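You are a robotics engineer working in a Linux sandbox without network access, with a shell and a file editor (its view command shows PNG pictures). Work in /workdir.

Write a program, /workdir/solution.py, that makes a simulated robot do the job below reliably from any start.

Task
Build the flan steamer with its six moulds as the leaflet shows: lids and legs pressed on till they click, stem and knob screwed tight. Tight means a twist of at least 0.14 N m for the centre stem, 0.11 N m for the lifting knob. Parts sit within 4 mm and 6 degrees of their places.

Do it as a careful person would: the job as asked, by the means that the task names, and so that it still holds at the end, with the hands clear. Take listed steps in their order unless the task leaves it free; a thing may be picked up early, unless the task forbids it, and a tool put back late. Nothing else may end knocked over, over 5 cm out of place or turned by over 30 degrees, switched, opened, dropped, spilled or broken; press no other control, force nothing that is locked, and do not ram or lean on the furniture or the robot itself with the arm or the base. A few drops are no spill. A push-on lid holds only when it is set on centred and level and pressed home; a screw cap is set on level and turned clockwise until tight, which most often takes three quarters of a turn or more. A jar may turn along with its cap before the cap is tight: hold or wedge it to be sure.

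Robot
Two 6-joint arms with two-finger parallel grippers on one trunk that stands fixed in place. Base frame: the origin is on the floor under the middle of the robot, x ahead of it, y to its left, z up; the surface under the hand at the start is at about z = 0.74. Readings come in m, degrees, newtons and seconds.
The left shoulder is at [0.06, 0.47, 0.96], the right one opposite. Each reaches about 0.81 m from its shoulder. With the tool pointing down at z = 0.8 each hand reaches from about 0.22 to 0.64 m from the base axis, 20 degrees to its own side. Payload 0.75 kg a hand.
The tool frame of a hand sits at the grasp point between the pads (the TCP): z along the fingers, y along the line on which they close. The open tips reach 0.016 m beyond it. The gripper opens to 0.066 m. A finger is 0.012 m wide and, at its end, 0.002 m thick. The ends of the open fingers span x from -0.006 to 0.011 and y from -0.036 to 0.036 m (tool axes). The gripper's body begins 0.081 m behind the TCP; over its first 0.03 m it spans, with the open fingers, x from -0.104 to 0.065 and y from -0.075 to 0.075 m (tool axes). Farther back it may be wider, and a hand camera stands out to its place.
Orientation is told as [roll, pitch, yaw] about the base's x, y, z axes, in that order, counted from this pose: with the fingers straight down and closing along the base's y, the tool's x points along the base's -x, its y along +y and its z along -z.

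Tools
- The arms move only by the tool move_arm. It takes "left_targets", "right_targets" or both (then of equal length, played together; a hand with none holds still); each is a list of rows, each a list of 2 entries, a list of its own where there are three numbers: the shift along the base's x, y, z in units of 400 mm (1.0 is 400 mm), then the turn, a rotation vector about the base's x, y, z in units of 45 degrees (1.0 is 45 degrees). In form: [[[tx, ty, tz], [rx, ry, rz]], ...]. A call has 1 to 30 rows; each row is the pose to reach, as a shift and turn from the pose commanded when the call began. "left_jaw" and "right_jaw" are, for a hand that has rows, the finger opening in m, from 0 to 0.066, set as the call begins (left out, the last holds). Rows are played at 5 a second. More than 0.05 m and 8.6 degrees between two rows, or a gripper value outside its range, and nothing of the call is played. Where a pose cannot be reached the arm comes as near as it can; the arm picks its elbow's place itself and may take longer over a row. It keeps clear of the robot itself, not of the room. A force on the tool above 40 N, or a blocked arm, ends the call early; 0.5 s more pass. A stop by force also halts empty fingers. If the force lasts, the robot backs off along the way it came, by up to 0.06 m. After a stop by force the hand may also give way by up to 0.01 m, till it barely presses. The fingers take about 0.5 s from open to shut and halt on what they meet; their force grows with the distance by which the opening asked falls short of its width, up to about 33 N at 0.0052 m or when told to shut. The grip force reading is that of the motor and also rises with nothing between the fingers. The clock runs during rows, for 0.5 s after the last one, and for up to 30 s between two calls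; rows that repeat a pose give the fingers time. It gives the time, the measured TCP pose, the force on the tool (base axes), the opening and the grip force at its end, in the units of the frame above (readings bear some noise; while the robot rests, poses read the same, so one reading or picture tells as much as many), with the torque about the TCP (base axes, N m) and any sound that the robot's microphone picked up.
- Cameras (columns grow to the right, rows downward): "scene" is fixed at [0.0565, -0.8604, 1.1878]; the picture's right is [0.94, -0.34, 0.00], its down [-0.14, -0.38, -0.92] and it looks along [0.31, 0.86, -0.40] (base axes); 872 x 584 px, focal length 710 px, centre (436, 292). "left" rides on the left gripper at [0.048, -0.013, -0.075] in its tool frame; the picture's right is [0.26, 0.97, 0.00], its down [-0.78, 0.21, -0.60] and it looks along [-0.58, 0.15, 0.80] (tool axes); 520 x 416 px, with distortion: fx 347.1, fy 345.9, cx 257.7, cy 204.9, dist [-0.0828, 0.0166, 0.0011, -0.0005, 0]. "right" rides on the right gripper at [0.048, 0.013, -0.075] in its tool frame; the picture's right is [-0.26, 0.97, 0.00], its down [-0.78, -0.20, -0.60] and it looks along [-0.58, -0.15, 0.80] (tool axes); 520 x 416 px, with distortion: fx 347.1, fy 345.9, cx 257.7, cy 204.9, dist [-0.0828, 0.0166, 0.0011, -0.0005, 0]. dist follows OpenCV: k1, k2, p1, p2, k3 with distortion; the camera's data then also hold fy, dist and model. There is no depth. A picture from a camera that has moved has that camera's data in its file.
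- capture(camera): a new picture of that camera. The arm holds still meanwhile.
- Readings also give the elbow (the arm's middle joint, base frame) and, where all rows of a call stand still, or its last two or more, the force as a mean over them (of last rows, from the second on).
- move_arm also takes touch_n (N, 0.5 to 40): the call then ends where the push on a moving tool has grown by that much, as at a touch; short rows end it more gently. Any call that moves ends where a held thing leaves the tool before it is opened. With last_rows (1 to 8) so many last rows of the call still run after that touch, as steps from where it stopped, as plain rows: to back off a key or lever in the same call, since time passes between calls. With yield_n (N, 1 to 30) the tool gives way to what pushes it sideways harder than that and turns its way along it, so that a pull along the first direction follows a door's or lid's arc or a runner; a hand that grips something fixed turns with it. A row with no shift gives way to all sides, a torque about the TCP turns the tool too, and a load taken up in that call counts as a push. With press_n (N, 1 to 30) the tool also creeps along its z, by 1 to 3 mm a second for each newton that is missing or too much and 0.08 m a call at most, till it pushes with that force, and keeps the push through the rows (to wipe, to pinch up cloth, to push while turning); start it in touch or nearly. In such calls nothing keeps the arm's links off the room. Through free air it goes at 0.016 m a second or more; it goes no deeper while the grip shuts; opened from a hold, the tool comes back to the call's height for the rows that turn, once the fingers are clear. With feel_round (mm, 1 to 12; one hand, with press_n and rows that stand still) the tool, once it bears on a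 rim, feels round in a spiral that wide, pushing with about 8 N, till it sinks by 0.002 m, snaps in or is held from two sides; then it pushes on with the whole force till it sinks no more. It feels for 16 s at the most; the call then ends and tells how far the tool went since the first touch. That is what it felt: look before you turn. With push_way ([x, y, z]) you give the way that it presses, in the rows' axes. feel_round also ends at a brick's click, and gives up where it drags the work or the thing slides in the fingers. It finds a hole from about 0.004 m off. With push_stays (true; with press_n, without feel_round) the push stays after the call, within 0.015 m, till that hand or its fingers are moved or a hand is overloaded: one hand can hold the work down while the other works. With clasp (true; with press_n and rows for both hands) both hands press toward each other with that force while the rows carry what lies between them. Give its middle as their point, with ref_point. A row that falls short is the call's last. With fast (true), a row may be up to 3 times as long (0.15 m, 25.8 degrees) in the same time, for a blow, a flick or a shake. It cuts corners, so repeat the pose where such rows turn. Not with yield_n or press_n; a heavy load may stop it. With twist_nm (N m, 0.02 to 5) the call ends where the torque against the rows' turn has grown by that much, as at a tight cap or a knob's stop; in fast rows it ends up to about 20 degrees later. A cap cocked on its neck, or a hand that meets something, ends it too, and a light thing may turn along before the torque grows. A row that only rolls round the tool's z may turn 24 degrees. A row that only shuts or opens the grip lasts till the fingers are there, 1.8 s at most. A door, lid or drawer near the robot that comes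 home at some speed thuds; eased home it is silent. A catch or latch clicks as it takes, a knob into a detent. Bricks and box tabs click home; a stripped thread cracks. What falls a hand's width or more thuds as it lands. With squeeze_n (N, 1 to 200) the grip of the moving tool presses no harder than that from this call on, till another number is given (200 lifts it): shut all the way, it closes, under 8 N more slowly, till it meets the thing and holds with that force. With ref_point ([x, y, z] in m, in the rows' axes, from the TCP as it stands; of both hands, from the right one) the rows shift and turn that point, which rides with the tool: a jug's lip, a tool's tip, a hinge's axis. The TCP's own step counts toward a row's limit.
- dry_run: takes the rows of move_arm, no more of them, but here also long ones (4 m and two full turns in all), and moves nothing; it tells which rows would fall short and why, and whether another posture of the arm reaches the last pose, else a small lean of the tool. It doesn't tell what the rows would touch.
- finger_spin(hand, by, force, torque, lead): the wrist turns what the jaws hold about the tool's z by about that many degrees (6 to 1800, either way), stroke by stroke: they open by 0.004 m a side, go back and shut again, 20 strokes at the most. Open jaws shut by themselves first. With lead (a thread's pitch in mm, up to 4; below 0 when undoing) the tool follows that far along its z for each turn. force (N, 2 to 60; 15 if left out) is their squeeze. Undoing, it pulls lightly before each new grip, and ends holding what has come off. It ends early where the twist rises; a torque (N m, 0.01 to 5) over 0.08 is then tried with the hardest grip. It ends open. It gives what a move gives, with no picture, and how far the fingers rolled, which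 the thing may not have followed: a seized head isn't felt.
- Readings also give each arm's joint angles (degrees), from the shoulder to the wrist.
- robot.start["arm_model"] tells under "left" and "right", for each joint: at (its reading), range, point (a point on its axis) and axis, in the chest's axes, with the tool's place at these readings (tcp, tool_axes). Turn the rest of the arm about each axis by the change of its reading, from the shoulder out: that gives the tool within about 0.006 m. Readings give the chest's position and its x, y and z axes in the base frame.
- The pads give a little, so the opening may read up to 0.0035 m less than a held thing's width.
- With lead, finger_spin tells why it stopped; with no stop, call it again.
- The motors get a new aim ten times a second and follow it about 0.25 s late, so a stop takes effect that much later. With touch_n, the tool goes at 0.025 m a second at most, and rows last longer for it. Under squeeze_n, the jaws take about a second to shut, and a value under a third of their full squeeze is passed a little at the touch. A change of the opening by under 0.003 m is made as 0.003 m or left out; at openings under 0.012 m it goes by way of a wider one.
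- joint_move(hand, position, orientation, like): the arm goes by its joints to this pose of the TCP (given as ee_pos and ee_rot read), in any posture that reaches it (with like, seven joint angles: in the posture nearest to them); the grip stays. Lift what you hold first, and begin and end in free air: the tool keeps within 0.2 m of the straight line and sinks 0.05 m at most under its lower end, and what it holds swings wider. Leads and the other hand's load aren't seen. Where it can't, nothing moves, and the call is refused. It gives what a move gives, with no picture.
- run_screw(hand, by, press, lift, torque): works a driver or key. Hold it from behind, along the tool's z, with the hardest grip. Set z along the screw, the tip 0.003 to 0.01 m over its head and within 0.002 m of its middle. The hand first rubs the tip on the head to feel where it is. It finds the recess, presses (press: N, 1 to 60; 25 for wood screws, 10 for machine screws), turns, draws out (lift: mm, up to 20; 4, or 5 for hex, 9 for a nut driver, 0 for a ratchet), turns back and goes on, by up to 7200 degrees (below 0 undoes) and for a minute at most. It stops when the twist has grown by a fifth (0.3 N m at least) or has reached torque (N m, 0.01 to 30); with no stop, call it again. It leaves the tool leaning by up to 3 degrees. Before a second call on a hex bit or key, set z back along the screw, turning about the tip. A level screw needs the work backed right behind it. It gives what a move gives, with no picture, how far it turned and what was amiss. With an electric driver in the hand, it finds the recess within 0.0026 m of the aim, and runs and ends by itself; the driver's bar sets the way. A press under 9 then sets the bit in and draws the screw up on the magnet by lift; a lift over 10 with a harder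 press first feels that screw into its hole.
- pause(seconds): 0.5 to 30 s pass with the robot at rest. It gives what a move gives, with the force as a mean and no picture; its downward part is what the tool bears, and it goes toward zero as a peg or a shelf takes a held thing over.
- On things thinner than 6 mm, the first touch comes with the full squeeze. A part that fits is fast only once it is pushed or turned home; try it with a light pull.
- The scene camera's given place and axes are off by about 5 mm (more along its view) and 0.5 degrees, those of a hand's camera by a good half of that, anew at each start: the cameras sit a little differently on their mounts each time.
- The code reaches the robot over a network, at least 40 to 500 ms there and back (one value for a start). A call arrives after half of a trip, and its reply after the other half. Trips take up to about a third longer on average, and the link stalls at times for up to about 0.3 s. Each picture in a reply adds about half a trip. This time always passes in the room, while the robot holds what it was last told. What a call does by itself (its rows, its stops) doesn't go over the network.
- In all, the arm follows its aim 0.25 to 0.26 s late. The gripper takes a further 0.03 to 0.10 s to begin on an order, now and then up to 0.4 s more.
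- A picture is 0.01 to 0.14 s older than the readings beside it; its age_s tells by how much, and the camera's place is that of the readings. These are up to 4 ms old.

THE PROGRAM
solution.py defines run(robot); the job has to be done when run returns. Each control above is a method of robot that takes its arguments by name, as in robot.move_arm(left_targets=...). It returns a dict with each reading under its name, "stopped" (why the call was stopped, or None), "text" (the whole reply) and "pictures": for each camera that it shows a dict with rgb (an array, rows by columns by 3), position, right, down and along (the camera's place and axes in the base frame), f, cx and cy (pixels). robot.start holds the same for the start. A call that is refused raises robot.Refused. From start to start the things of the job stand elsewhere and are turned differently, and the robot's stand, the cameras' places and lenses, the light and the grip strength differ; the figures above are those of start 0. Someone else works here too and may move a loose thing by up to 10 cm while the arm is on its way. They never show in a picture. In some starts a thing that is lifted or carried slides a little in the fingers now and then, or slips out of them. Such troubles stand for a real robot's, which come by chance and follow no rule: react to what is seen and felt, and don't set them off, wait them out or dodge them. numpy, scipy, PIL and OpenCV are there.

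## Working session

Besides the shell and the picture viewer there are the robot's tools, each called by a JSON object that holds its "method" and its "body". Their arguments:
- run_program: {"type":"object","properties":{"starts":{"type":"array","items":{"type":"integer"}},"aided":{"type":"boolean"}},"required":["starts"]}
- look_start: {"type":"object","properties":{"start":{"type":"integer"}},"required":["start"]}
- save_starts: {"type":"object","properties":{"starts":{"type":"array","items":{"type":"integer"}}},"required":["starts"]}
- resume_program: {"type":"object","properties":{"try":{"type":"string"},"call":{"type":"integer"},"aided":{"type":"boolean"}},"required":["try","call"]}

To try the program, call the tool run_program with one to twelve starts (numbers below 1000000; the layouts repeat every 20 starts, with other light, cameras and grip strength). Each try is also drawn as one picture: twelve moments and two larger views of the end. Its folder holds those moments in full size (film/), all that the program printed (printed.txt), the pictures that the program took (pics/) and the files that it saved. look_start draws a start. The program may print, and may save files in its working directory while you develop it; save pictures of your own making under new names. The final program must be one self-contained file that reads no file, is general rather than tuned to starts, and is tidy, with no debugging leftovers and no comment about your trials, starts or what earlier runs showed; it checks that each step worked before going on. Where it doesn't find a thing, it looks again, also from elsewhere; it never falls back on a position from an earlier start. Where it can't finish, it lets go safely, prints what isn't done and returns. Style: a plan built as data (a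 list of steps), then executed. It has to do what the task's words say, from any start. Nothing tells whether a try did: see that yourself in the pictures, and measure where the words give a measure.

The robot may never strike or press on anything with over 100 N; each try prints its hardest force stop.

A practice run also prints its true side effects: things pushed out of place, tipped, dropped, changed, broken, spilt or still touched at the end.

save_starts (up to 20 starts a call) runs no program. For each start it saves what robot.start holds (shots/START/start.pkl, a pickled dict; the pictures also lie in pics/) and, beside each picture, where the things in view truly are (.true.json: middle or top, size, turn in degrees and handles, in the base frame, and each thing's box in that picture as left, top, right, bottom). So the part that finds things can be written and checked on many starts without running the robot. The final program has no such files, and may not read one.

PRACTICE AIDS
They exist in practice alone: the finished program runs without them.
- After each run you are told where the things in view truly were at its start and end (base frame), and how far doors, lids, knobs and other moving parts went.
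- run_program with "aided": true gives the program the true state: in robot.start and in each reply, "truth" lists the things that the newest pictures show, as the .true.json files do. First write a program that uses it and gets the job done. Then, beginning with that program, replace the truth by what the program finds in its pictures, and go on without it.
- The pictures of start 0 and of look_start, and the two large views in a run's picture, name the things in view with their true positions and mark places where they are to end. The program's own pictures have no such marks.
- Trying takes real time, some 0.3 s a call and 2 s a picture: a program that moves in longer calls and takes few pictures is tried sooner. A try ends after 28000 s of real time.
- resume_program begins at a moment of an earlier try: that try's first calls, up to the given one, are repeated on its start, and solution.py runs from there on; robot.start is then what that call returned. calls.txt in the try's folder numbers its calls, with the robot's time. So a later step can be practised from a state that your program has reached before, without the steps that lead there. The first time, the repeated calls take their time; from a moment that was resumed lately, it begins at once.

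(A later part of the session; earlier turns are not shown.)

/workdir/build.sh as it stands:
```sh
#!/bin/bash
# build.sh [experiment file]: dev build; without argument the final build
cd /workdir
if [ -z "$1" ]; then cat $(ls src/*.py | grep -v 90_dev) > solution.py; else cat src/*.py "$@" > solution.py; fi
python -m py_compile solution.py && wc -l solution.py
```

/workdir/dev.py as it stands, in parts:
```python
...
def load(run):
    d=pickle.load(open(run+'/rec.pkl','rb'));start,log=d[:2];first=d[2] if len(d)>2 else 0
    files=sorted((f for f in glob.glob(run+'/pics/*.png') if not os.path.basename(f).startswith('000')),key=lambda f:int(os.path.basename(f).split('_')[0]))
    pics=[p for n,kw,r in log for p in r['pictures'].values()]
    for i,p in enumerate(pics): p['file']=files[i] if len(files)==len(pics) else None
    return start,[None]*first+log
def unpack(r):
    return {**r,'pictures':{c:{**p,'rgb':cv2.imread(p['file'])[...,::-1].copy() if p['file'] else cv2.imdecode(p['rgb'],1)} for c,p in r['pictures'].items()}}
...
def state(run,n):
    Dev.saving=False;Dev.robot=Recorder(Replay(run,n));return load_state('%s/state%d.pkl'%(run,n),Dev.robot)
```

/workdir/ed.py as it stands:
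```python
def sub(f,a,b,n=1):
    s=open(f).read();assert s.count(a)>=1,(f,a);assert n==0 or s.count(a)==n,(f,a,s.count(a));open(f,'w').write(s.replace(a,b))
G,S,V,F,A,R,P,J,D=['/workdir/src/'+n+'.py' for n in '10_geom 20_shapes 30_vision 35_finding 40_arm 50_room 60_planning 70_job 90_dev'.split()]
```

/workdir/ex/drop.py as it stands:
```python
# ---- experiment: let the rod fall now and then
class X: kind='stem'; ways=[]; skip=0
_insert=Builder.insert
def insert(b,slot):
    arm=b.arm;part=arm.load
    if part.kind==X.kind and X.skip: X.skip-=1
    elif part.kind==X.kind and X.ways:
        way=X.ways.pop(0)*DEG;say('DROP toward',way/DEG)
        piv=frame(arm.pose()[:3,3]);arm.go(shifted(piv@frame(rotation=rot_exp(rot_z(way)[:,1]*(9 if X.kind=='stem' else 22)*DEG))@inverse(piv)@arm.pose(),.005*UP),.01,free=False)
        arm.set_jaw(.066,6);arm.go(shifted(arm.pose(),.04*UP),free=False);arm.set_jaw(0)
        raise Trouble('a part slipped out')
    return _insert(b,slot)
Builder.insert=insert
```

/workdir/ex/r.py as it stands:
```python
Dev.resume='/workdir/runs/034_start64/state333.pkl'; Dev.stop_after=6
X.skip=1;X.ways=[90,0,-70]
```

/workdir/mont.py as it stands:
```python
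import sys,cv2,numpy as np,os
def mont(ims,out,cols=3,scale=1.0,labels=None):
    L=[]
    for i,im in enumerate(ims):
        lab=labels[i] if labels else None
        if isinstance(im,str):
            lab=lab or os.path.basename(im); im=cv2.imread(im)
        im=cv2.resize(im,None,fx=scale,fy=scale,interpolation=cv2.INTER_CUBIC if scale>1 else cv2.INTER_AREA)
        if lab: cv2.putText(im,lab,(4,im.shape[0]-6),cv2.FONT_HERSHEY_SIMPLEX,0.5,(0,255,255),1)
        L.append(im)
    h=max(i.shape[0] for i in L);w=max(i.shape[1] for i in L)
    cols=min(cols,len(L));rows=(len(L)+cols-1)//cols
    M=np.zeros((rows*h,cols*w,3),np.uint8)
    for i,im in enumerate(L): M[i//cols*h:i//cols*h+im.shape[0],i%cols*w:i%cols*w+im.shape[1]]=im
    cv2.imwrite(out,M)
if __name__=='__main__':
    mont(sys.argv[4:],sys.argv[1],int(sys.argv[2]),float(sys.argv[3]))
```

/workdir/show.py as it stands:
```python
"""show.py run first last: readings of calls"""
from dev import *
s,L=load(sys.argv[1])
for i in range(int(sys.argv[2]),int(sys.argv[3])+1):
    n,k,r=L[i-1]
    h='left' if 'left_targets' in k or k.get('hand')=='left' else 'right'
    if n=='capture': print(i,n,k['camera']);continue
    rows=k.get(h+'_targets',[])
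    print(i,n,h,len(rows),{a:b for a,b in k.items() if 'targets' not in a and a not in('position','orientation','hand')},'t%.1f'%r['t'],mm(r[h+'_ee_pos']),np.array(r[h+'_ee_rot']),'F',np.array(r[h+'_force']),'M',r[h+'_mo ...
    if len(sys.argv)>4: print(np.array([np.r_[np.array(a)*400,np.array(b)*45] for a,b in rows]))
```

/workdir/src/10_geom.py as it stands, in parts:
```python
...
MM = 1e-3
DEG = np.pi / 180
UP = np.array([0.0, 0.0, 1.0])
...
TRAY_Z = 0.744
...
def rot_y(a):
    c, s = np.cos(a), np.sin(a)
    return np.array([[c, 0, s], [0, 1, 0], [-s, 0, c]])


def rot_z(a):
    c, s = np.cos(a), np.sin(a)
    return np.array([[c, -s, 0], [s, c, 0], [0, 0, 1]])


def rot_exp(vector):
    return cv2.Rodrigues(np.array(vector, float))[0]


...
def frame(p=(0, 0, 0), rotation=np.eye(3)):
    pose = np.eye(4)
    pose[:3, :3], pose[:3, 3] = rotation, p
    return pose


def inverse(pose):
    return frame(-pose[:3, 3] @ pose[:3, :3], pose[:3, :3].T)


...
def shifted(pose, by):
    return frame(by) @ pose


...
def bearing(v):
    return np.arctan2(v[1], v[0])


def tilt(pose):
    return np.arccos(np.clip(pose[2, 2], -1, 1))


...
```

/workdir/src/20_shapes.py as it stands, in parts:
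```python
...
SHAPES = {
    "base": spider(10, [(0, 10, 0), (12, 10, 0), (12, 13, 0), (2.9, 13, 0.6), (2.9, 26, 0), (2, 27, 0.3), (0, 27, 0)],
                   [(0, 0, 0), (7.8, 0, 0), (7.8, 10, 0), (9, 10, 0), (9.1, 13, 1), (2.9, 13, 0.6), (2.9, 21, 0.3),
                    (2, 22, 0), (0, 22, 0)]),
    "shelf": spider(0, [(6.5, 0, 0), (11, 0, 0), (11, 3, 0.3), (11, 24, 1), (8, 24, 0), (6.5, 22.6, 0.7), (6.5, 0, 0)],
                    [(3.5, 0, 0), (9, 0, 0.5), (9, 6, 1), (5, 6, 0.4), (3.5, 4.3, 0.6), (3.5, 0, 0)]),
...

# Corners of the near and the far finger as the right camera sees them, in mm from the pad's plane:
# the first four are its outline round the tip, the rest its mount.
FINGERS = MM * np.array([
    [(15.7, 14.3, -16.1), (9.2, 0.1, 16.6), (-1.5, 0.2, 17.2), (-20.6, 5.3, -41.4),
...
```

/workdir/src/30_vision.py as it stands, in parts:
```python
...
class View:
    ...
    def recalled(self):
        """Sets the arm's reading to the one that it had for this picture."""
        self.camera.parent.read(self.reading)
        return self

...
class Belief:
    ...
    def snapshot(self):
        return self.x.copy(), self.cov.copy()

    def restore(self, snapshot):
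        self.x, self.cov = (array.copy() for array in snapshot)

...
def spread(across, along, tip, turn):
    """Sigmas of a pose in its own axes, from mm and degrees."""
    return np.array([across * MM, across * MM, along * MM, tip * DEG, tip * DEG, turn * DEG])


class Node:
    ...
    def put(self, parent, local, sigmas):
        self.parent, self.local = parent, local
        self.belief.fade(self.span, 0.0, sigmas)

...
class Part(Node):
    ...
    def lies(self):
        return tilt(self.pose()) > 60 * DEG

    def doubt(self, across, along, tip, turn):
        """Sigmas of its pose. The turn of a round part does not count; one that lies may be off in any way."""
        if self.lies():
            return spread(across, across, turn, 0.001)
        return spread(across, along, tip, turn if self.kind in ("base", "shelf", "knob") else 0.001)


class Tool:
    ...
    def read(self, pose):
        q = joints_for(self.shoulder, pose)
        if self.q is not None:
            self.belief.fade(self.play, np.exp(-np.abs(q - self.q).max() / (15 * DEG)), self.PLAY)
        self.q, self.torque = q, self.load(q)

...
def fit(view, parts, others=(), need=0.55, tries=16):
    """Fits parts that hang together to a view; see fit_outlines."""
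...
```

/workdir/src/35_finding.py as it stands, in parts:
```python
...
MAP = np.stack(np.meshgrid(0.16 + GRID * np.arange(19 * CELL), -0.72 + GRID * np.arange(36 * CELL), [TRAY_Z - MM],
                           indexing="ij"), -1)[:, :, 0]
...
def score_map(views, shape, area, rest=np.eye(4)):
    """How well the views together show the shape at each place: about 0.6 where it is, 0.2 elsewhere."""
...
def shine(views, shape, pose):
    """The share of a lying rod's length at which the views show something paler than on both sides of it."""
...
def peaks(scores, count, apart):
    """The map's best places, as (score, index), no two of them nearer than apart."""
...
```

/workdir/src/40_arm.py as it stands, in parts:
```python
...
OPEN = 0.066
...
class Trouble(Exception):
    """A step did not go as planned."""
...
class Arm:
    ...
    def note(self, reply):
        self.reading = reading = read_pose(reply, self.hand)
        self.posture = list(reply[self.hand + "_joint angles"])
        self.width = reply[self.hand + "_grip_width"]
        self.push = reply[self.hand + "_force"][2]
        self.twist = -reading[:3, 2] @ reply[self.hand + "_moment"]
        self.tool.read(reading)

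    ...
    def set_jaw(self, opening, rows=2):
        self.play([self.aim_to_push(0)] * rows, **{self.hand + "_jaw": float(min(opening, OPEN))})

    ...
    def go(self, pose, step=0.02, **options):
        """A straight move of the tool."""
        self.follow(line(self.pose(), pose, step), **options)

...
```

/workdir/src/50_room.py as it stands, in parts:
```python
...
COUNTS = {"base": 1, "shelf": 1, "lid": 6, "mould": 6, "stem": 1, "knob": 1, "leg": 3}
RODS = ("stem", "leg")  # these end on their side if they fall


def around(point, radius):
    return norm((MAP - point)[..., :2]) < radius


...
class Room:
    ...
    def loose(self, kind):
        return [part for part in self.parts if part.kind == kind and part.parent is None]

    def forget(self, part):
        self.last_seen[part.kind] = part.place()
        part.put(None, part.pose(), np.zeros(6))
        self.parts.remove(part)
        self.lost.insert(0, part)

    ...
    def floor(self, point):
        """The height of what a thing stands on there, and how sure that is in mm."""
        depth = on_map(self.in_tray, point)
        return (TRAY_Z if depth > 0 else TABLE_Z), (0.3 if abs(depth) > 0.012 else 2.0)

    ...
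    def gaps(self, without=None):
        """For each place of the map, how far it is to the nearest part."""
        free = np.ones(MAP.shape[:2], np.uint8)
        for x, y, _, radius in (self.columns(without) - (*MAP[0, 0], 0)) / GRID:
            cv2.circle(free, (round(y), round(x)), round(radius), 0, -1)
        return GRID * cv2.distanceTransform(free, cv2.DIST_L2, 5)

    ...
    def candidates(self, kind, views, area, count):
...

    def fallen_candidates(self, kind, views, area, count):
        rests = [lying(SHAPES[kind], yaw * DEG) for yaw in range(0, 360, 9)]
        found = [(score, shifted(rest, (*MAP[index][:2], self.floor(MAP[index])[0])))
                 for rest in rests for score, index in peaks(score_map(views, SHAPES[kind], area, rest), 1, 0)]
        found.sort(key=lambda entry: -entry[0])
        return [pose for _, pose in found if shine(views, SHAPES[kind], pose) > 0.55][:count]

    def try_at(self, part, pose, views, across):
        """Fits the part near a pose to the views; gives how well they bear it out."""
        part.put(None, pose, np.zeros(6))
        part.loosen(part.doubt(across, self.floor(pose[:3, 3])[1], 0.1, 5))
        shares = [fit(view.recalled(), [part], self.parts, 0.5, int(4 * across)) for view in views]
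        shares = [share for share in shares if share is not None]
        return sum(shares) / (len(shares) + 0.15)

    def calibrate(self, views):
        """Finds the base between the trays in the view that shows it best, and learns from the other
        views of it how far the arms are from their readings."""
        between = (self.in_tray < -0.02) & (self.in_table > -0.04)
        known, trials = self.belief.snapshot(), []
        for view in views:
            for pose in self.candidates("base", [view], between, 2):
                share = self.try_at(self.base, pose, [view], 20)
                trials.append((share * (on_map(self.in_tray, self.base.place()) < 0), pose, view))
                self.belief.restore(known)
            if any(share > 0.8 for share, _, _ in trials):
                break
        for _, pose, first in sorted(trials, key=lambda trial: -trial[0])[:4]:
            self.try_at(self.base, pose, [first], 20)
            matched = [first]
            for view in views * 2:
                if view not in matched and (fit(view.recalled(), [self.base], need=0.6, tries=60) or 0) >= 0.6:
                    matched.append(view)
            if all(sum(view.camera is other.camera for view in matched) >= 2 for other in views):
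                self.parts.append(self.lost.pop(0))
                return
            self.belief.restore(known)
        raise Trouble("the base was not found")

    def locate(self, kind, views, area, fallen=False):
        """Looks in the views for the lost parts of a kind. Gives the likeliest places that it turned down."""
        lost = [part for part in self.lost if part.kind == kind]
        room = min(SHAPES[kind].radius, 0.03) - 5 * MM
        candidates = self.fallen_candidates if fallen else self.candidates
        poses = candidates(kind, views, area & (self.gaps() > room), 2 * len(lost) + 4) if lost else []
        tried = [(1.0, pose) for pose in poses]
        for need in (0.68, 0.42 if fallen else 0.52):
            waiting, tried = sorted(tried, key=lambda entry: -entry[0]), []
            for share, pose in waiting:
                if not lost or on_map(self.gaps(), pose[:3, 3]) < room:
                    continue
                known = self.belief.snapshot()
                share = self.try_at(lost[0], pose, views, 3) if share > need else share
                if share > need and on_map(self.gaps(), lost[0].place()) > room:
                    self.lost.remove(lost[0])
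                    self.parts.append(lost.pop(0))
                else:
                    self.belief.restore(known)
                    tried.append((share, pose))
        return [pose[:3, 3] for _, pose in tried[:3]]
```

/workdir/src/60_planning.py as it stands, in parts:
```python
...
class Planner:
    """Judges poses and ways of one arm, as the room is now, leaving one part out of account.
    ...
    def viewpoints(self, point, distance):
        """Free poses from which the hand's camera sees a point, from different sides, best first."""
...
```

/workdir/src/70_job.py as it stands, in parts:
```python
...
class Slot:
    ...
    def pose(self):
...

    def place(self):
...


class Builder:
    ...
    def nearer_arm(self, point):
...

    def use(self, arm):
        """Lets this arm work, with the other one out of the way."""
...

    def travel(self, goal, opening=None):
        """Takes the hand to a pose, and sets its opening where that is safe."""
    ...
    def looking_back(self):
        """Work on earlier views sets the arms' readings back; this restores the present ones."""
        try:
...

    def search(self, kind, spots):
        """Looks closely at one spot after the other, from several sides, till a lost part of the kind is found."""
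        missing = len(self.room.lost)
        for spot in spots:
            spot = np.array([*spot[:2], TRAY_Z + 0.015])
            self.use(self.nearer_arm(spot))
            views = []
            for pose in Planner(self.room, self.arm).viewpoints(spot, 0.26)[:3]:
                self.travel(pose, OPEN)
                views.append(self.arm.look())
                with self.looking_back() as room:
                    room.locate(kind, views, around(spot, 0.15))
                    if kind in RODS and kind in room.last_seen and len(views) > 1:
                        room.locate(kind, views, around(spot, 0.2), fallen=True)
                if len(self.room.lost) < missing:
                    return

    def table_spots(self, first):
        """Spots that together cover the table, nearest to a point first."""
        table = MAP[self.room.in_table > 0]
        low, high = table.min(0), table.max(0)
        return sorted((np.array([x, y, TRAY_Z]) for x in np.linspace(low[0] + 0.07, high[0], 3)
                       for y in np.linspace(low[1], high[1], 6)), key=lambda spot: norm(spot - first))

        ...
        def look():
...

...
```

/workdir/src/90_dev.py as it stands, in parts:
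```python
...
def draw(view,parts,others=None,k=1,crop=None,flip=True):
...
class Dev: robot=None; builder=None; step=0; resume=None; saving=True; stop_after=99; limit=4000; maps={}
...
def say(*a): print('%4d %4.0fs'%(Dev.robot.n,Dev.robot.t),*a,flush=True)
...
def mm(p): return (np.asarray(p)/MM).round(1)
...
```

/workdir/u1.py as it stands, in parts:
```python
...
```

```bash
cd /workdir
ls runs/035_start64 | head; cut -c1-170 runs/035_start64/log.txt | head -40
```

```text
calls.txt
film
film.png
log.txt
maps.pkl
pics
printed.txt
rec.pkl
solution.py
state333.pkl
 333    0s ===== put_on stem cpu 1
 333    0s take stem right [ 471.9 -372.   743.9] yaw 15 lean -0 
 336  566s    sight stem 1 s3.0 0.80 [ 472.4 -371.9  743.7]
 338  568s    sight stem 1 s0.7 0.74 [ 472.6 -372.1  743.7]
 338  568s   settled [0.4 0.5 0.5] q [13 22 97  2 60  0]
 339  569s   closed 22.2
 340  571s  insert [357.3 -21.9 753.8] yaw 15 lean -0
  #341 move_arm STOP stopped in row 5 (right hand): the held thing left the tool; the commanded pose is now the measured one stopped in row 5 (right hand): the held thing
put_on stem: a part slipped out
 344  577s SEARCH stem [ 475.  -349.2  807.7]
 351  607s SEARCH stem [ 514. -410.  744.]
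Traceback (most recent call last):
  File "solution.py", line 1993, in run
    for step in PLAN[Dev.step:]: b.carry_out(step)
                                 ~~~~~~~~~~~^^^^^^
  File "solution.py", line 1947, in g
    r=f(*a,**k)
  File "solution.py", line 1833, in carry_out
    return getattr(self, step.action)(step)
           ~~~~~~~~~~~~~~~~~~~~~~~~~~^^^^^^
  File "solution.py", line 1744, in put_on
    slot = slots[0] if self.arm.load else self.fetch(step.kind, slots)
                                          ~~~~~~~~~~^^^^^^^^^^^^^^^^^^
  File "solution.py", line 1947, in g
    r=f(*a,**k)
  File "solution.py", line 1631, in fetch
    arm, part, grip, place = self.next_move(kind, slots)
                             ~~~~~~~~~~~~~~^^^^^^^^^^^^^
  File "solution.py", line 1621, in next_move
    for part, arm in self.choices(kind):
                     ~~~~~~~~~~~~^^^^^^
  File "solution.py", line 1593, in choices
    raise DeadEnd(f"no {kind} was found")
<run_path>.DeadEnd: no stem was found
 456 1592s END cpu 761
```

```bash
cd /workdir; ls runs/035_start64/pics | head -14 | tr '\n' ' '; python mont.py tmp/m.png 3 0.8 $(ls runs/035_start64/pics/*.png | grep -v '/000' | sort -V | sed -n 3,8p)
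```

```text
373_right.json 373_right.png 376_right.json 376_right.png 378_right.json 378_right.png 388_right.json 388_right.png 390_right.json 390_right.png 393_right.json 393_right.png 395_right.json 395_right.png 
```

View /workdir/tmp/m.png

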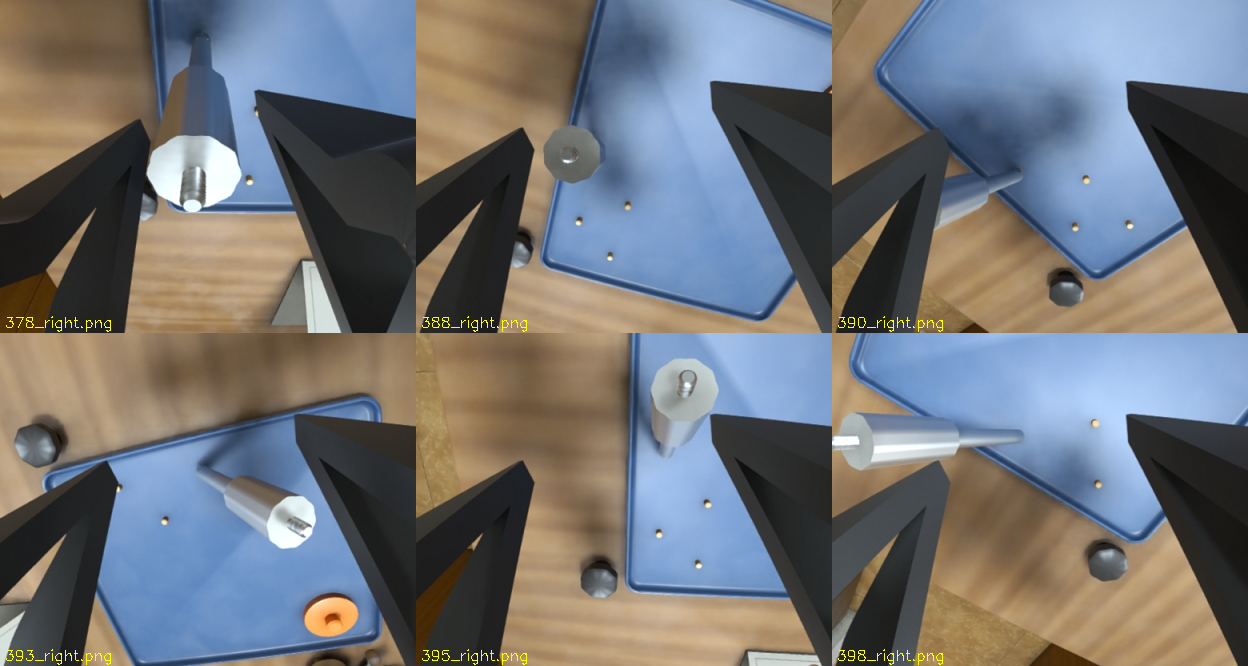

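```bash
cd /workdir; cat > u1.py <<'E'
from dev import *
run='runs/035_start64';b=state(run,333);start,log=load(run);room=b.room;arm=b.arms[0]
stem=room.loose('stem')[0];p0=stem.pose();room.forget(stem);V=[];I=[]
for i in range(340,370):
    n,kw,r=log[i]
    if n=='capture':
        arm.picture=lambda:unpack(r)['pictures']['right'];v=arm.look();v.n=i;V.append(v)
    else: arm.note(r);print(i,mm(arm.pose()[:3,3]),end='; ')
k=b.belief.snapshot()
for v in V[:8]:
    stem.put(None,p0,spread(3,6,4,.001));s=fit(v.recalled(),[stem],room.parts,.4,200)
    print(v.n,s,mm(stem.place()-p0[:3,3]),stem.pose()[:2,2]/DEG);I.append(draw(v,[stem],room.parts));b.belief.restore(k)
stem.put(None,p0,spread(3,6,4,.001))
for v in V[2:8]+V[:2]: s=fit(v.recalled(),[stem],room.parts,.4,200);print(v.n,s,mm(stem.place()-p0[:3,3]),stem.pose()[:2,2]/DEG)
b.belief.restore(k)
C=room.candidates('stem',V[:3],around(p0[:3,3],.15),6);print([mm(c[:3,3]-p0[:3,3]) for c in C])
cv2.imwrite('tmp/m.png',np.vstack([np.hstack(I[:3]),np.hstack(I[3:6])]))
E
python u1.py
```

```text
340 [ 477.8 -347.2  936.9]; 341 [ 477.9 -347.7  937. ]; 342 [ 477.4 -347.4  937.2]; 343 [ 477.5 -347.7  965.5]; 344 [ 407.2 -357.6  915.1]; 345 [ 406.8 -357.3  915.2]; 347 [ 433.  -294.3  914. ]; 349 [ 448.5 -412.6  914.9]; 351 [ 445.6 -400.5  915. ]; 353 [ 487.1 -346.3  914.9]; 355 [ 472.6 -464.4  914.9]; 357 [ 310.8 -400.9  914.2]; 359 [ 338.2 -464.7  914.3]; 361 [ 352.5 -345.3  913.9]; 363 [ 444.6 -249.6  915.3]; 365 [ 487.6 -303.3  914.3]; 367 [ 472.5 -186.1  914.9]; 369 [ 316.7 -266.3  915. ]; 346 0.043541963643276296 [0. 0. 0.] [0. 0.]
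348 0.1086583421757483 [0. 0. 0.] [0. 0.]
350 0.07050803284705398 [0. 0. 0.] [0. 0.]
352 0.2121317019792089 [0. 0. 0.] [0. 0.]
354 0.04288810985394458 [0. 0. 0.] [0. 0.]
356 0.1074303689403493 [0. 0. 0.] [0. 0.]
358 0.23354179853810897 [0. 0. 0.] [0. 0.]
360 0.15299972466517217 [0. 0. 0.] [0. 0.]
350 0.08200637070041764 [0. 0. 0.] [0. 0.]
352 0.20820570000636968 [0. 0. 0.] [0. 0.]
354 0.051089864603933166 [0. 0. 0.] [0. 0.]
356 0.11050243356821783 [0. 0. 0.] [0. 0.]
358 0.2213386617483295 [0. 0. 0.] [0. 0.]
360 0.149474758545739 [0. 0. 0.] [0. 0.]
346 0.07409066984291991 [0. 0. 0.] [0. 0.]
348 0.09756950809622679 [0. 0. 0.] [0. 0.]
[array([-91.9,   8. ,   0.1]), array([ 50.1, -34. ,   0.1]), array([-101.9,  -28. ,    0.1]), array([-127.9,  -40. ,   -3.9]), array([ 66.1, -38. ,  -3.9]), array([100.1, -44. ,  -3.9])]
```

```bash
cd /workdir; cat >> u1.py <<'E'
best=[]
for ax in range(0,360,30):
  for t in (10,20,30):
    stem.put(None,p0@frame(rotation=rot_exp(rot_z(ax*DEG)[:,1]*t*DEG)),spread(2,2,5,.001));s=fit(V[2].recalled(),[stem],room.parts,.3,60) or 0
    best.append((s,stem.pose()));b.belief.restore(k)
s,p=max(best,key=lambda e:e[0]);stem.put(None,p,spread(2,2,3,.001));I=[]
for v in V[2:8]+V[:2]: s=fit(v.recalled(),[stem],room.parts,.4,200);print(v.n,s,mm(stem.place()-p0[:3,3]),stem.pose()[:2,2]/DEG);I.append(draw(v,[stem],room.parts))
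cv2.imwrite('tmp/m.png',np.vstack([np.hstack(I[:3]),np.hstack(I[3:6])]))
E
python u1.py | tail -8
```

```text
350 0.7906544223559364 [-0.2 -0.3  9.3] [-20.7  -2.8]
352 0.5977997470565971 [-0.8  0.1 10.3] [-20.7  -3. ]
354 0.7069563625223747 [-0.4  0.1 10.4] [-20.9  -2.8]
356 0.6946854903663847 [-0.4  0.3 10.2] [-21.   -2.8]
358 0.7264626205443762 [-0.1  0.3 10.1] [-21.1  -2.8]
360 0.6666493150781946 [ 0.2  0.2 10. ] [-21.1  -2.8]
346 0.1838560675778298 [ 0.2  0.2 10. ] [-21.1  -2.8]
348 0.296499893706708 [ 0.2  0.2 10. ] [-21.1  -2.8]
```

```bash
cd /workdir
python - <<'E'
from ed import *
sub(R,'''RODS = ("stem", "leg")  # these end on their side if they fall
''','')
sub(S,'''

# Corners of the near''','''RODS = ("stem", "leg")  # these may lean or lie after a fall

# Corners of the near''')
sub(V,'''        """Sigmas of its pose. The turn of a round part does not count; one that lies may be off in any way."""
        if self.lies():
''','''        """Sigmas of its pose. The turn of a round part does not count; a fallen rod may be off in any way."""
        if self.kind in RODS and tilt(self.pose()) > 6 * DEG:
''')
s=open(R).read();a=s.index('    def fallen_candidates');b=s.index('    def try_at')
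s=s[:a]+'''    def fallen_candidates(self, kind, views, area, count):
        """Likely poses of a rod that leans or lies. A tray's rim has the outline of a lying rod, but is not pale."""
        rests = [frame(7 * MM * UP, rot_z(yaw) @ rot_y(angle)) for angle in np.arange(8, 90, 10) * DEG
                 for yaw in np.linspace(0, 2 * np.pi, int(40 * np.sin(angle)), endpoint=False)]
        found = [(score, shifted(rest, (*MAP[index][:2], self.floor(MAP[index])[0])))
                 for rest in rests for score, index in peaks(score_map(views, SHAPES[kind], area, rest), 1, 0)]
        found.sort(key=lambda entry: -entry[0])
        return [pose for _, pose in found[:40] if tilt(pose) < 60 * DEG or shine(views, SHAPES[kind], pose) > 0.55][:count]

'''+s[b:];open(R,'w').write(s)
sub(R,"self.try_at(lost[0], pose, views, 3) if","self.try_at(lost[0], pose, views, 5 if fallen else 3) if")
s=open(J).read();a=s.index('    def search(self');b=s.index('    def table_spots')
s=s[:a]+'''    def search(self, kind, spots):
        """Looks closely at one spot after the other, from several sides, till a lost part of the kind is found."""
        missing = len(self.room.lost)
        for spot in spots:
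            tallest = max(part.shape.height for part in self.room.lost)
            spot = np.array([*spot[:2], TRAY_Z + 0.01 + 0.2 * tallest])
            self.use(self.nearer_arm(spot))
            poses, views = Planner(self.room, self.arm).viewpoints(spot, 0.25 + 0.5 * tallest)[:3], []
            for pose in poses:
                self.travel(pose, OPEN)
                views.append(self.arm.look())
                with self.looking_back() as room:
                    room.locate(kind, views, around(spot, 0.15))
                    if kind in RODS and kind in room.last_seen and len(views) == max(2, len(poses)):
                        room.locate(kind, views, around(spot, 0.12), fallen=True)
                if len(self.room.lost) < missing:
                    return

'''+s[b:];open(J,'w').write(s)
E
cat > u1.py <<'E'
from dev import *
def one(run):
    b=state(run,333);start,log=load(run);room=b.room;arm=b.arms[0]
    stem=room.loose('stem')[0];p0=stem.pose();room.forget(stem);V=[];I=[]
    for i in range(340,372):
        n,kw,r=log[i]
        if n=='capture':
            arm.picture=lambda:unpack(r)['pictures']['right'];v=arm.look();v.n=i;V.append(v)
        else: arm.note(r)
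    for views in (V[:3],V[3:6],V[6:9]):
        t=time.time();C=room.fallen_candidates('stem',views,around(p0[:3,3],.12)&(room.gaps()>.007),6);t=time.time()-t
        k=b.belief.snapshot();o=[]
        for c in C:
            s=room.try_at(stem,c,views,5);o.append('%.0f/%.0f>%.0f/%.0f %.2f|'%(bearing(c[:,2])/DEG,tilt(c)/DEG,bearing(stem.pose()[:,2])/DEG,tilt(stem.pose())/DEG,s));b.belief.restore(k)
        print(run[5:8],views[0].n,'%.0fs'%t,*o,flush=True)
if __name__=='__main__':
    from multiprocessing import Pool
    Pool(2).map(one,['runs/034_start64','runs/035_start64'])
E
timeout 560 python u1.py
```

```text
034 346 70s 175/88>178/90 0.53| 175/78>178/82 0.49| 175/68>178/81 0.42| 175/58>175/58 0.35| -175/78>177/85 0.47| -175/88>178/91 0.52|
035 346 73s 180/18>180/20 0.36| 180/38>180/38 0.19| 174/48>174/48 0.29| 160/28>160/28 0.18| 175/58>175/58 0.30| -174/48>-174/48 0.17|
034 352 75s 175/88>179/84 0.57| 175/78>179/80 0.39| -175/68>-180/73 0.51| -175/78>179/80 0.56| -175/58>-179/67 0.48| 175/68>180/75 0.53|
035 352 74s 180/18>-172/22 0.48| -165/38>-165/38 0.26| -161/48>-161/48 0.25| -174/48>-174/48 0.27| -160/28>-160/28 0.24| 180/28>180/28 0.30|
034 358 73s 175/78>177/87 0.61| 175/88>177/87 0.72| 165/68>170/72 0.39| 175/58>165/59 0.29| 166/78>175/85 0.67| -98/58>-98/58 0.00|
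035 358 66s -175/58>-175/58 0.19| 20/28>20/28 0.20| 12/48>12/48 0.24| 30/38>30/38 0.22| 15/38>15/38 0.22| 40/28>40/28 0.22|
```

```bash
cd /workdir; python - <<'E'
from ed import *
sub(R,"def try_at(self, part, pose, views, across):","def try_at(self, part, pose, views, across=20, tries=80):")
sub(R,"self.parts, 0.5, int(4 * across))","self.parts, 0.5, tries)")
sub(R,"self.try_at(self.base, pose, [view], 20)","self.try_at(self.base, pose, [view])")
sub(R,"self.try_at(self.base, pose, [first], 20)","self.try_at(self.base, pose, [first])")
sub(R,"self.try_at(lost[0], pose, views, 5 if fallen else 3) if","self.try_at(lost[0], pose, views, across, tries) if")
sub(R,"        candidates = self.fallen_candidates if fallen else self.candidates\n","        candidates, across, tries, least = (self.fallen_candidates, 5, 100, 0.42) if fallen else (self.candidates, 3, 12, 0.52)\n")
sub(R,"for need in (0.68, 0.42 if fallen else 0.52):","for need in (0.68, least):")
E
cat > ex/r.py <<'E'
Dev.resume='/workdir/runs/034_start64/state333.pkl'; Dev.stop_after=6; Dev.limit=2600
X.skip=1;X.ways=[90,0,-70]
E
./build.sh ex/drop.py ex/r.py
```

```text
2018 solution.py
```

{"method": "resume_program", "body": {"try": "034_start64", "call": 333, "aided": true}}

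```text
start 64: the program ran to its end; ended at 616 s after 31 calls; force stops 0; side effects: none; picture: runs/036_start64/film.png
truly, at the start (base frame, m): steamer base middle [0.492, 0.008, 0.753], turned -90.0 degrees; pudding mould middle [0.753, 0.375, 0.761], turned -146.0 degrees; pudding mould middle [0.575, 0.295, 0.765], turned -90.0 degrees; pudding mould middle [0.592, 0.198, 0.765], turned -180.0 degrees; pudding mould middle [0.499, 0.376, 0.765], turned 93.0 degrees; pudding mould middle [0.364, 0.377, 0.765], turned 178.0 degrees; pudding mould middle [0.472, 0.186, 0.765], turned 110.0 degrees; steamer shelf middle [0.539, -0.205, 0.756], turned -90.0 degrees; mould lid middle [0.342, 0.473, 0.751], turned -62.0 degrees; mould lid middle [0.429, 0.291, 0.755], turned 75.0 degrees; mould lid middle [0.373, 0.203, 0.755], turned -90.0 degrees; mould lid middle [0.373, -0.163, 0.755], turned -90.0 degrees; mould lid middle [0.373, -0.255, 0.755], turned -90.0 degrees; mould lid middle [0.405, -0.356, 0.755], turned -142.0 degrees; shelf leg middle [0.595, -0.323, 0.782], turned -90.0 degrees; shelf leg middle [0.56, -0.367, 0.782], turned -90.0 degrees
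truly, at the end (base frame, m): steamer base middle [0.356, -0.018, 0.753], turned -91.0 degrees; pudding mould middle [0.753, 0.375, 0.761], turned -146.0 degrees; pudding mould middle [0.575, 0.295, 0.765], turned -90.0 degrees; pudding mould middle [0.592, 0.198, 0.765], turned -180.0 degrees; pudding mould middle [0.384, 0.026, 0.774], turned 41.0 degrees; pudding mould middle [0.383, -0.063, 0.774], turned 119.0 degrees; pudding mould middle [0.305, -0.017, 0.774], turned 40.0 degrees; steamer shelf middle [0.356, -0.019, 0.833], turned -91.0 degrees; mould lid middle [0.305, -0.017, 0.8], turned 163.0 degrees; mould lid middle [0.429, 0.291, 0.755], turned 75.0 degrees; mould lid middle [0.373, 0.203, 0.755], turned -90.0 degrees; mould lid middle [0.373, -0.163, 0.755], turned -90.0 degrees; mould lid middle [0.384, 0.026, 0.8], turned -61.0 degrees; mould lid middle [0.383, -0.063, 0.8], turned 112.0 degrees; shelf leg middle [0.324, 0.041, 0.792], turned -59.0 degrees; shelf leg middle [0.425, -0.019, 0.792], turned 30.0 degrees
Traceback (most recent call last):
<run_path>.Trouble: dev stop
```

```bash
cd /workdir; cut -c1-150 runs/036_start64/log.txt | head -14
```

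```text
 333    0s ===== put_on stem cpu 0
 333    0s take stem right [ 471.9 -372.   743.9] yaw 15 lean -0 
 336  566s    sight stem 1 s3.0 0.82 [ 472.6 -372.   743.7]
 338  568s    sight stem 1 s0.7 0.74 [ 472.6 -372.1  743.7]
 338  568s   settled [0.7 0.5 0.4] q [13 22 97  2 60  0]
 339  569s   closed 22.2
 340  571s  insert [357.3 -21.9 753.8] yaw 15 lean -0
 343  576s    sight stem 1 s0.1 0.68 [  3.6  -0.  129.2]
 343  576s    sight base 11 s2.0 0.69 [357.4 -21.9 739.3]
 345  578s    sight stem 1 s0.1 0.69 [  3.6  -0.1 129.2]
 345  578s    sight base 11 s2.0 0.74 [357.6 -21.7 739.3]
 351  586s   settled [1.4 2.  2.3] q [ 57  42  41   2  96 -16]
 352  592s   sunk [-0.7 -1.  -2.2] push 2.5
 353  592s    sight stem 1 s0.1 0.64 [  3.5   0.  129.3]
```

```bash
cd /workdir; cat > ex/drop.py <<'E'
# ---- experiment: let the rod fall now and then
class X: kind='stem'; ways=[]
_insert=Builder.insert
def insert(b,slot):
    arm=b.arm;part=arm.load
    if part.kind==X.kind and X.ways:
        way,tip,up=X.ways.pop(0);say('DROP toward',way,tip,up)
        piv=frame(arm.pose()[:3,3]);arm.go(shifted(piv@frame(rotation=rot_exp(rot_z(way*DEG)[:,1]*tip*DEG))@inverse(piv)@arm.pose(),up*MM*UP),.01,free=False)
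        arm.set_jaw(.066,6);arm.go(shifted(arm.pose(),.02*UP),free=False);arm.set_jaw(0)
        raise Trouble('a part slipped out')
    return _insert(b,slot)
Builder.insert=insert
E
cat > ex/r.py <<'E'
Dev.resume='/workdir/runs/034_start64/state333.pkl'; Dev.stop_after=6; Dev.limit=2600
X.ways=[(180,1,40),(90,9,20),(0,9,20),(-70,9,20)]
E
./build.sh ex/drop.py ex/r.py
```

```text
2017 solution.py
```

{"method": "resume_program", "body": {"try": "034_start64", "call": 333}}

```text
start 64: the program ran to its end; ended at 1216 s after 218 calls; force stops 0; side effects: none; picture: runs/037_start64/film.png
truly, at the start (base frame, m): steamer base middle [0.492, 0.008, 0.753], turned -90.0 degrees; pudding mould middle [0.753, 0.375, 0.761], turned -146.0 degrees; pudding mould middle [0.575, 0.295, 0.765], turned -90.0 degrees; pudding mould middle [0.592, 0.198, 0.765], turned -180.0 degrees; pudding mould middle [0.499, 0.376, 0.765], turned 93.0 degrees; pudding mould middle [0.364, 0.377, 0.765], turned 178.0 degrees; pudding mould middle [0.472, 0.186, 0.765], turned 110.0 degrees; steamer shelf middle [0.539, -0.205, 0.756], turned -90.0 degrees; mould lid middle [0.342, 0.473, 0.751], turned -62.0 degrees; mould lid middle [0.429, 0.291, 0.755], turned 75.0 degrees; mould lid middle [0.373, 0.203, 0.755], turned -90.0 degrees; mould lid middle [0.373, -0.163, 0.755], turned -90.0 degrees; mould lid middle [0.373, -0.255, 0.755], turned -90.0 degrees; mould lid middle [0.405, -0.356, 0.755], turned -142.0 degrees; shelf leg middle [0.595, -0.323, 0.782], turned -90.0 degrees; shelf leg middle [0.56, -0.367, 0.782], turned -90.0 degrees
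truly, at the end (base frame, m): steamer base middle [0.357, -0.017, 0.753], turned -91.0 degrees; pudding mould middle [0.753, 0.375, 0.761], turned -146.0 degrees; pudding mould middle [0.575, 0.295, 0.765], turned -90.0 degrees; pudding mould middle [0.592, 0.198, 0.765], turned -180.0 degrees; pudding mould middle [0.384, 0.027, 0.774], turned 41.0 degrees; pudding mould middle [0.383, -0.062, 0.774], turned 119.0 degrees; pudding mould middle [0.306, -0.016, 0.774], turned 40.0 degrees; steamer shelf middle [0.357, -0.017, 0.833], turned -91.0 degrees; mould lid middle [0.306, -0.016, 0.8], turned 163.0 degrees; mould lid middle [0.429, 0.291, 0.755], turned 75.0 degrees; mould lid middle [0.373, 0.203, 0.755], turned -90.0 degrees; mould lid middle [0.384, 0.027, 0.8], turned -61.0 degrees; mould lid middle [0.383, -0.062, 0.8], turned 112.0 degrees; shelf leg middle [0.324, 0.042, 0.792], turned -59.0 degrees; shelf leg middle [0.425, -0.018, 0.792], turned 30.0 degrees; centre stem middle [0.364, -0.186, 0.756], turned 7.0 degrees
put_on stem: a part slipped out
put_on stem: a part slipped out
put_on stem: a stem is not where it was
put_on stem: a part slipped out
...14
put_on stem: there is no way to take a stem to its place
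Traceback (most recent call last):
<run_path>.DeadEnd: 12 attempts failed
```

```bash
cd /workdir; grep -v "  #" runs/037_start64/log.txt | cut -c1-130 | head -90
```

```text
 333    0s ===== put_on stem cpu 0
 333    0s take stem right [ 471.9 -372.   743.9] yaw 15 lean -0 
 336  566s    sight stem 1 s3.0 0.82 [ 472.6 -372.   743.7]
 338  568s    sight stem 1 s0.7 0.72 [ 472.5 -372.1  743.7]
 338  568s   settled [0.8 0.4 1. ] q [13 22 97  2 60  0]
 339  569s   closed 22.2
 340  571s DROP toward 180 1 40
put_on stem: a part slipped out
 346  580s SEARCH stem [ 470.1 -374.3  826.3]
 353  595s take stem right [ 472.6 -371.5  743.1] yaw 6 lean 2 
 356  630s    sight stem 1 s3.0 0.81 [ 471.9 -371.2  743.8]
 358  632s    sight stem 1 s0.7 0.79 [ 471.9 -371.   744. ]
 359  634s   settled [ 0.4 -0.4  0.1] q [ 10  19 102   6  56   3]
 360  635s   closed 22.7
 361  637s DROP toward 90 9 20
put_on stem: a part slipped out
 367  646s SEARCH stem [ 470.4 -392.8  810. ]
 374  661s take stem right [ 458.4 -397.9  753.5] yaw 107 lean -29 LIES 107 tilt 89 grip 60
 378  700s    sight stem 1 s3.0 0.60 [ 459.1 -399.2  751.4]
 380  703s    sight stem 1 s0.7 0.58 [ 459.  -399.4  753.2]
 382  706s   settled [ 0.9 -0.  -0.8] q [ 41  39  97 -29  60 -45]
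 383  707s   closed 22.2
 384  709s  set_down [ 444. -300.  744.] tilt 0
 387  717s    sight stem 1 s0.1 0.74 [110.5   0.6  73.1]
 392  724s    sight stem 1 s3.0 0.15 [ 443.1 -299.   744. ]
put_on stem: a stem is not where it was
 394  727s SEARCH stem [ 443.1 -299.   744. ]
 401  745s take stem right [ 446.9 -295.7  747.8] yaw 92 lean 22 LIES -88 tilt 82 grip 60
 404  783s    sight stem 1 s3.0 0.87 [ 447.6 -296.1  749.8]
 406  786s    sight stem 1 s0.7 0.78 [ 448.  -295.3  749.3]
 407  787s   settled [ 0.8 -0.4  0.2] q [  -4   30  109   32   46 -116]
 408  788s   closed 22.4
 409  790s  set_down [ 444. -300.  744.] tilt 0
 411  796s    sight stem 1 s0.1 0.70 [-105.6    2.    75.1]
 416  803s    sight stem 1 s3.0 0.85 [ 443.9 -297.8  744. ]
 416  803s take stem right [ 443.9 -297.8  744. ] yaw 30 lean -0 
 418  808s    sight stem 1 s3.0 0.85 [ 442.9 -297.   744. ]
 420  810s    sight stem 1 s0.7 0.75 [ 442.7 -296.8  744.1]
 420  810s   settled [ 0.7 -0.4 -0.6] q [24 21 98  2 60 -4]
 421  812s   closed 22.2
 422  814s DROP toward 0 9 20
put_on stem: a part slipped out
 428  823s SEARCH stem [ 426.2 -297.8  812.3]
 435  838s take stem right [ 425.5 -299.   743.5] yaw 1 lean -12 LIES 1 tilt 87 grip 75
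 438  873s    sight stem 1 s3.0 0.64 [ 428.8 -300.3  737.5]
 440  876s    sight stem 1 s0.7 0.54 [ 430.8 -300.1  739.3]
 446  884s   settled [2.3 1.1 6.5] q [17 61 48  6 83 17]
 447  884s   closed 22.4
put_on stem: a part slipped out
 451  890s SEARCH stem [ 431.6 -299.7  765.2]
 458  906s take stem right [ 429.3 -293.9  744.6] yaw 1 lean -11 LIES 1 tilt 86 grip 75
 461  941s    sight stem 1 s3.0 0.69 [ 426.7 -293.3  746.3]
 463  944s    sight stem 1 s0.7 0.84 [ 426.1 -293.2  752. ]
 464  945s   settled [-0.3 -0.2  1. ] q [18 59 50  6 83 18]
 465  946s   closed 22.4
 466  948s  set_down [ 440. -292.  744.] tilt 0
 468  954s    sight stem 1 s0.1 0.78 [122.4  -1.2  45.5]
 473  960s    sight stem 1 s3.0 0.78 [ 438.8 -288.3  743.9]
 473  960s take stem right [ 438.8 -288.3  743.9] yaw 30 lean 0 
 475  967s    sight stem 1 s3.0 0.85 [ 438.3 -287.8  744. ]
 477  969s    sight stem 1 s0.7 0.75 [ 438.2 -288.   744.1]
 477  969s   settled [ 0.8 -0.5 -0. ] q [26 21 99  2 60 -3]
 478  971s   closed 22.9
 479  972s DROP toward -70 9 20
put_on stem: a part slipped out
 485  981s SEARCH stem [ 432.8 -272.5  811.2]
 492  995s take stem right [ 386.5 -287.1  746.6] yaw -65 lean -16 LIES -65 tilt 82 grip 66
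 495 1031s    sight stem 1 s3.0 0.51 [ 390.1 -287.1  744.1]
 497 1033s    sight stem 1 s0.7 0.53 [ 388.9 -289.1  741.3]
 501 1038s   settled [0.8 0.3 1. ] q [  1  33 106  24  50  52]
 502 1039s   closed 22.2
put_on stem: a part slipped out
 506 1045s SEARCH stem [ 389.3 -290.   767.7]
 513 1063s take stem right [ 386.4 -287.2  744.8] yaw -65 lean -15 LIES -64 tilt 81 grip 66
 516 1098s    sight stem 1 s3.0 0.52 [ 388.9 -290.7  738. ]
 518 1101s    sight stem 1 s0.7 0.39 [ 388.9 -290.7  738. ]
 524 1109s   settled [ 3.5  2.2 10.8] q [ -1  34 104  27  53  50]
 525 1111s   closed 22.2
 526 1112s  set_down [ 426. -264.  744.] tilt 0
 528 1119s    sight stem 1 s0.1 0.24 [109.8   0.2  74.6]
 528 1119s    sight stem 1 s3.0 0.48 [109.8   0.2  74.6]
 528 1119s    sight stem 1 s2.5 0.50 [109.8   0.2  74.6]
 528 1119s    sight stem 1 s3.0 0.25 [117.1   0.3  77.8]
 528 1119s    sight stem 1 s3.0 0.14 [124.4   0.3  81.1]
 528 1119s    sight stem 1 s3.0 0.13 [131.8   0.3  84.3]
 528 1119s    sight stem 1 s3.0 0.21 [139.1   0.3  87.6]
 533 1133s    sight stem 1 s3.0 0.20 [ 428.1 -263.1  744. ]
put_on stem: a stem is not where it was
 535 1136s SEARCH stem [ 428.1 -263.1  744. ]
put_on stem: there is no way to take a stem to its place
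```

```bash
cd /workdir; r=runs/037_start64; python mont.py tmp/m.png 4 0.75 $r/v0378.jpg $r/v0380.jpg $r/v0387.jpg $r/v0392.jpg $r/v0404.jpg $r/v0406.jpg $r/v0411.jpg $r/v0416.jpg $r/v0440.jpg $r/v0468.jpg $r/v0497.jpg $r/v0528.jpg; python show.py $r 385 391 | cut -c1-220;  python show.py $r 445 449 | cut -c1-220
```

```text
385 move_arm right 30 {} t715.3 [ 443.2 -287.8  920.4] [-10.9 -56.2 -77.3] F [-6.2 -6.2 -0.7] M [0.12, -0.02, 0.01] w22.2 q [ 42  41  71 -40 108 127]
386 move_arm right 5 {} t716.9 [ 441.4 -287.8  894. ] [  0.2 -57.9 -91.3] F [2.3 1.2 1. ] M [-0.15, 0.05, -0.05] w22.2 q [ 42  44  72 -40 107 137]
387 capture right
388 move_arm right 8 {} t719.5 [ 441.2 -287.7  870.6] [  0.2 -58.4 -91. ] F [-6.1 -3.   7.9] M [0.19, 0.12, 0.05] w22.2 q [ 43  47  73 -40 105 139]
389 move_arm right 3 {} t720.8 [ 441.2 -287.6  870.8] [  0.2 -58.4 -91. ] F [5.  4.4 1.6] M [-0.16, 0.11, -0.05] w22.2 q [ 43  47  73 -40 105 139]
390 move_arm right 2 {'right_jaw': 0.04} t721.8 [ 441.5 -287.3  870.1] [  0.3 -58.2 -91. ] F [ 3.9  4.1 -1.3] M [-0.15, 0.04, -0.03] w40.3 q [ 43  47  73 -40 104 139]
391 move_arm right 6 {} t723.6 [ 441.7 -287.3  904.5] [  0.2 -58.2 -90.9] F [ 0.5  0.7 -4.4] M [0.19, -0.03, 0.03] w40.3 q [ 43  43  72 -40 108 136]
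445 move_arm right 3 {} t882.3 [ 564.9 -290.5  759.6] [ 1.8 12.8 -0.8] F [ 8.5  3.6 17. ] M [-0.29, 0.26, 0.07] w40.0 q [18 61 48  6 83 17]
446 move_arm right 3 {} t883.5 [ 564.8 -290.5  759.7] [ 1.8 12.8 -0.8] F [-9.5 -2.3 12.2] M [-0.17, -0.12, -0.1] w40.0 q [18 61 48  6 83 17]
447 move_arm right 2 {'right_jaw': 0.0} t884.5 [ 565.1 -291.6  760.5] [ 1.7 12.8 -0.8] F [-1.6 -1.5  2. ] M [-0.11, -0.05, 0.0] w22.4 q [17 61 48  6 83 17]
448 move_arm right 5 {} t886.7 [ 565.7 -290.7  785.8] [ 1.8 13.1 -0.6] F [2.3 1.  0.1] M [-0.07, -0.08, 0.01] w0.0 q [17 59 46  6 86 17]
449 joint_move right 0 {'like': [17.4, 59.4, 0.0, 46.3, 5.8, 86.3, 17.2]} t887.5 [ 565.8 -291.   785.8] [ 1.7 13.1 -0.6] F [ 4.6  1.4 -0.2] M [0.03, 0.17, -0.01] w0.0 q [17 59 46  6 86 17]
```

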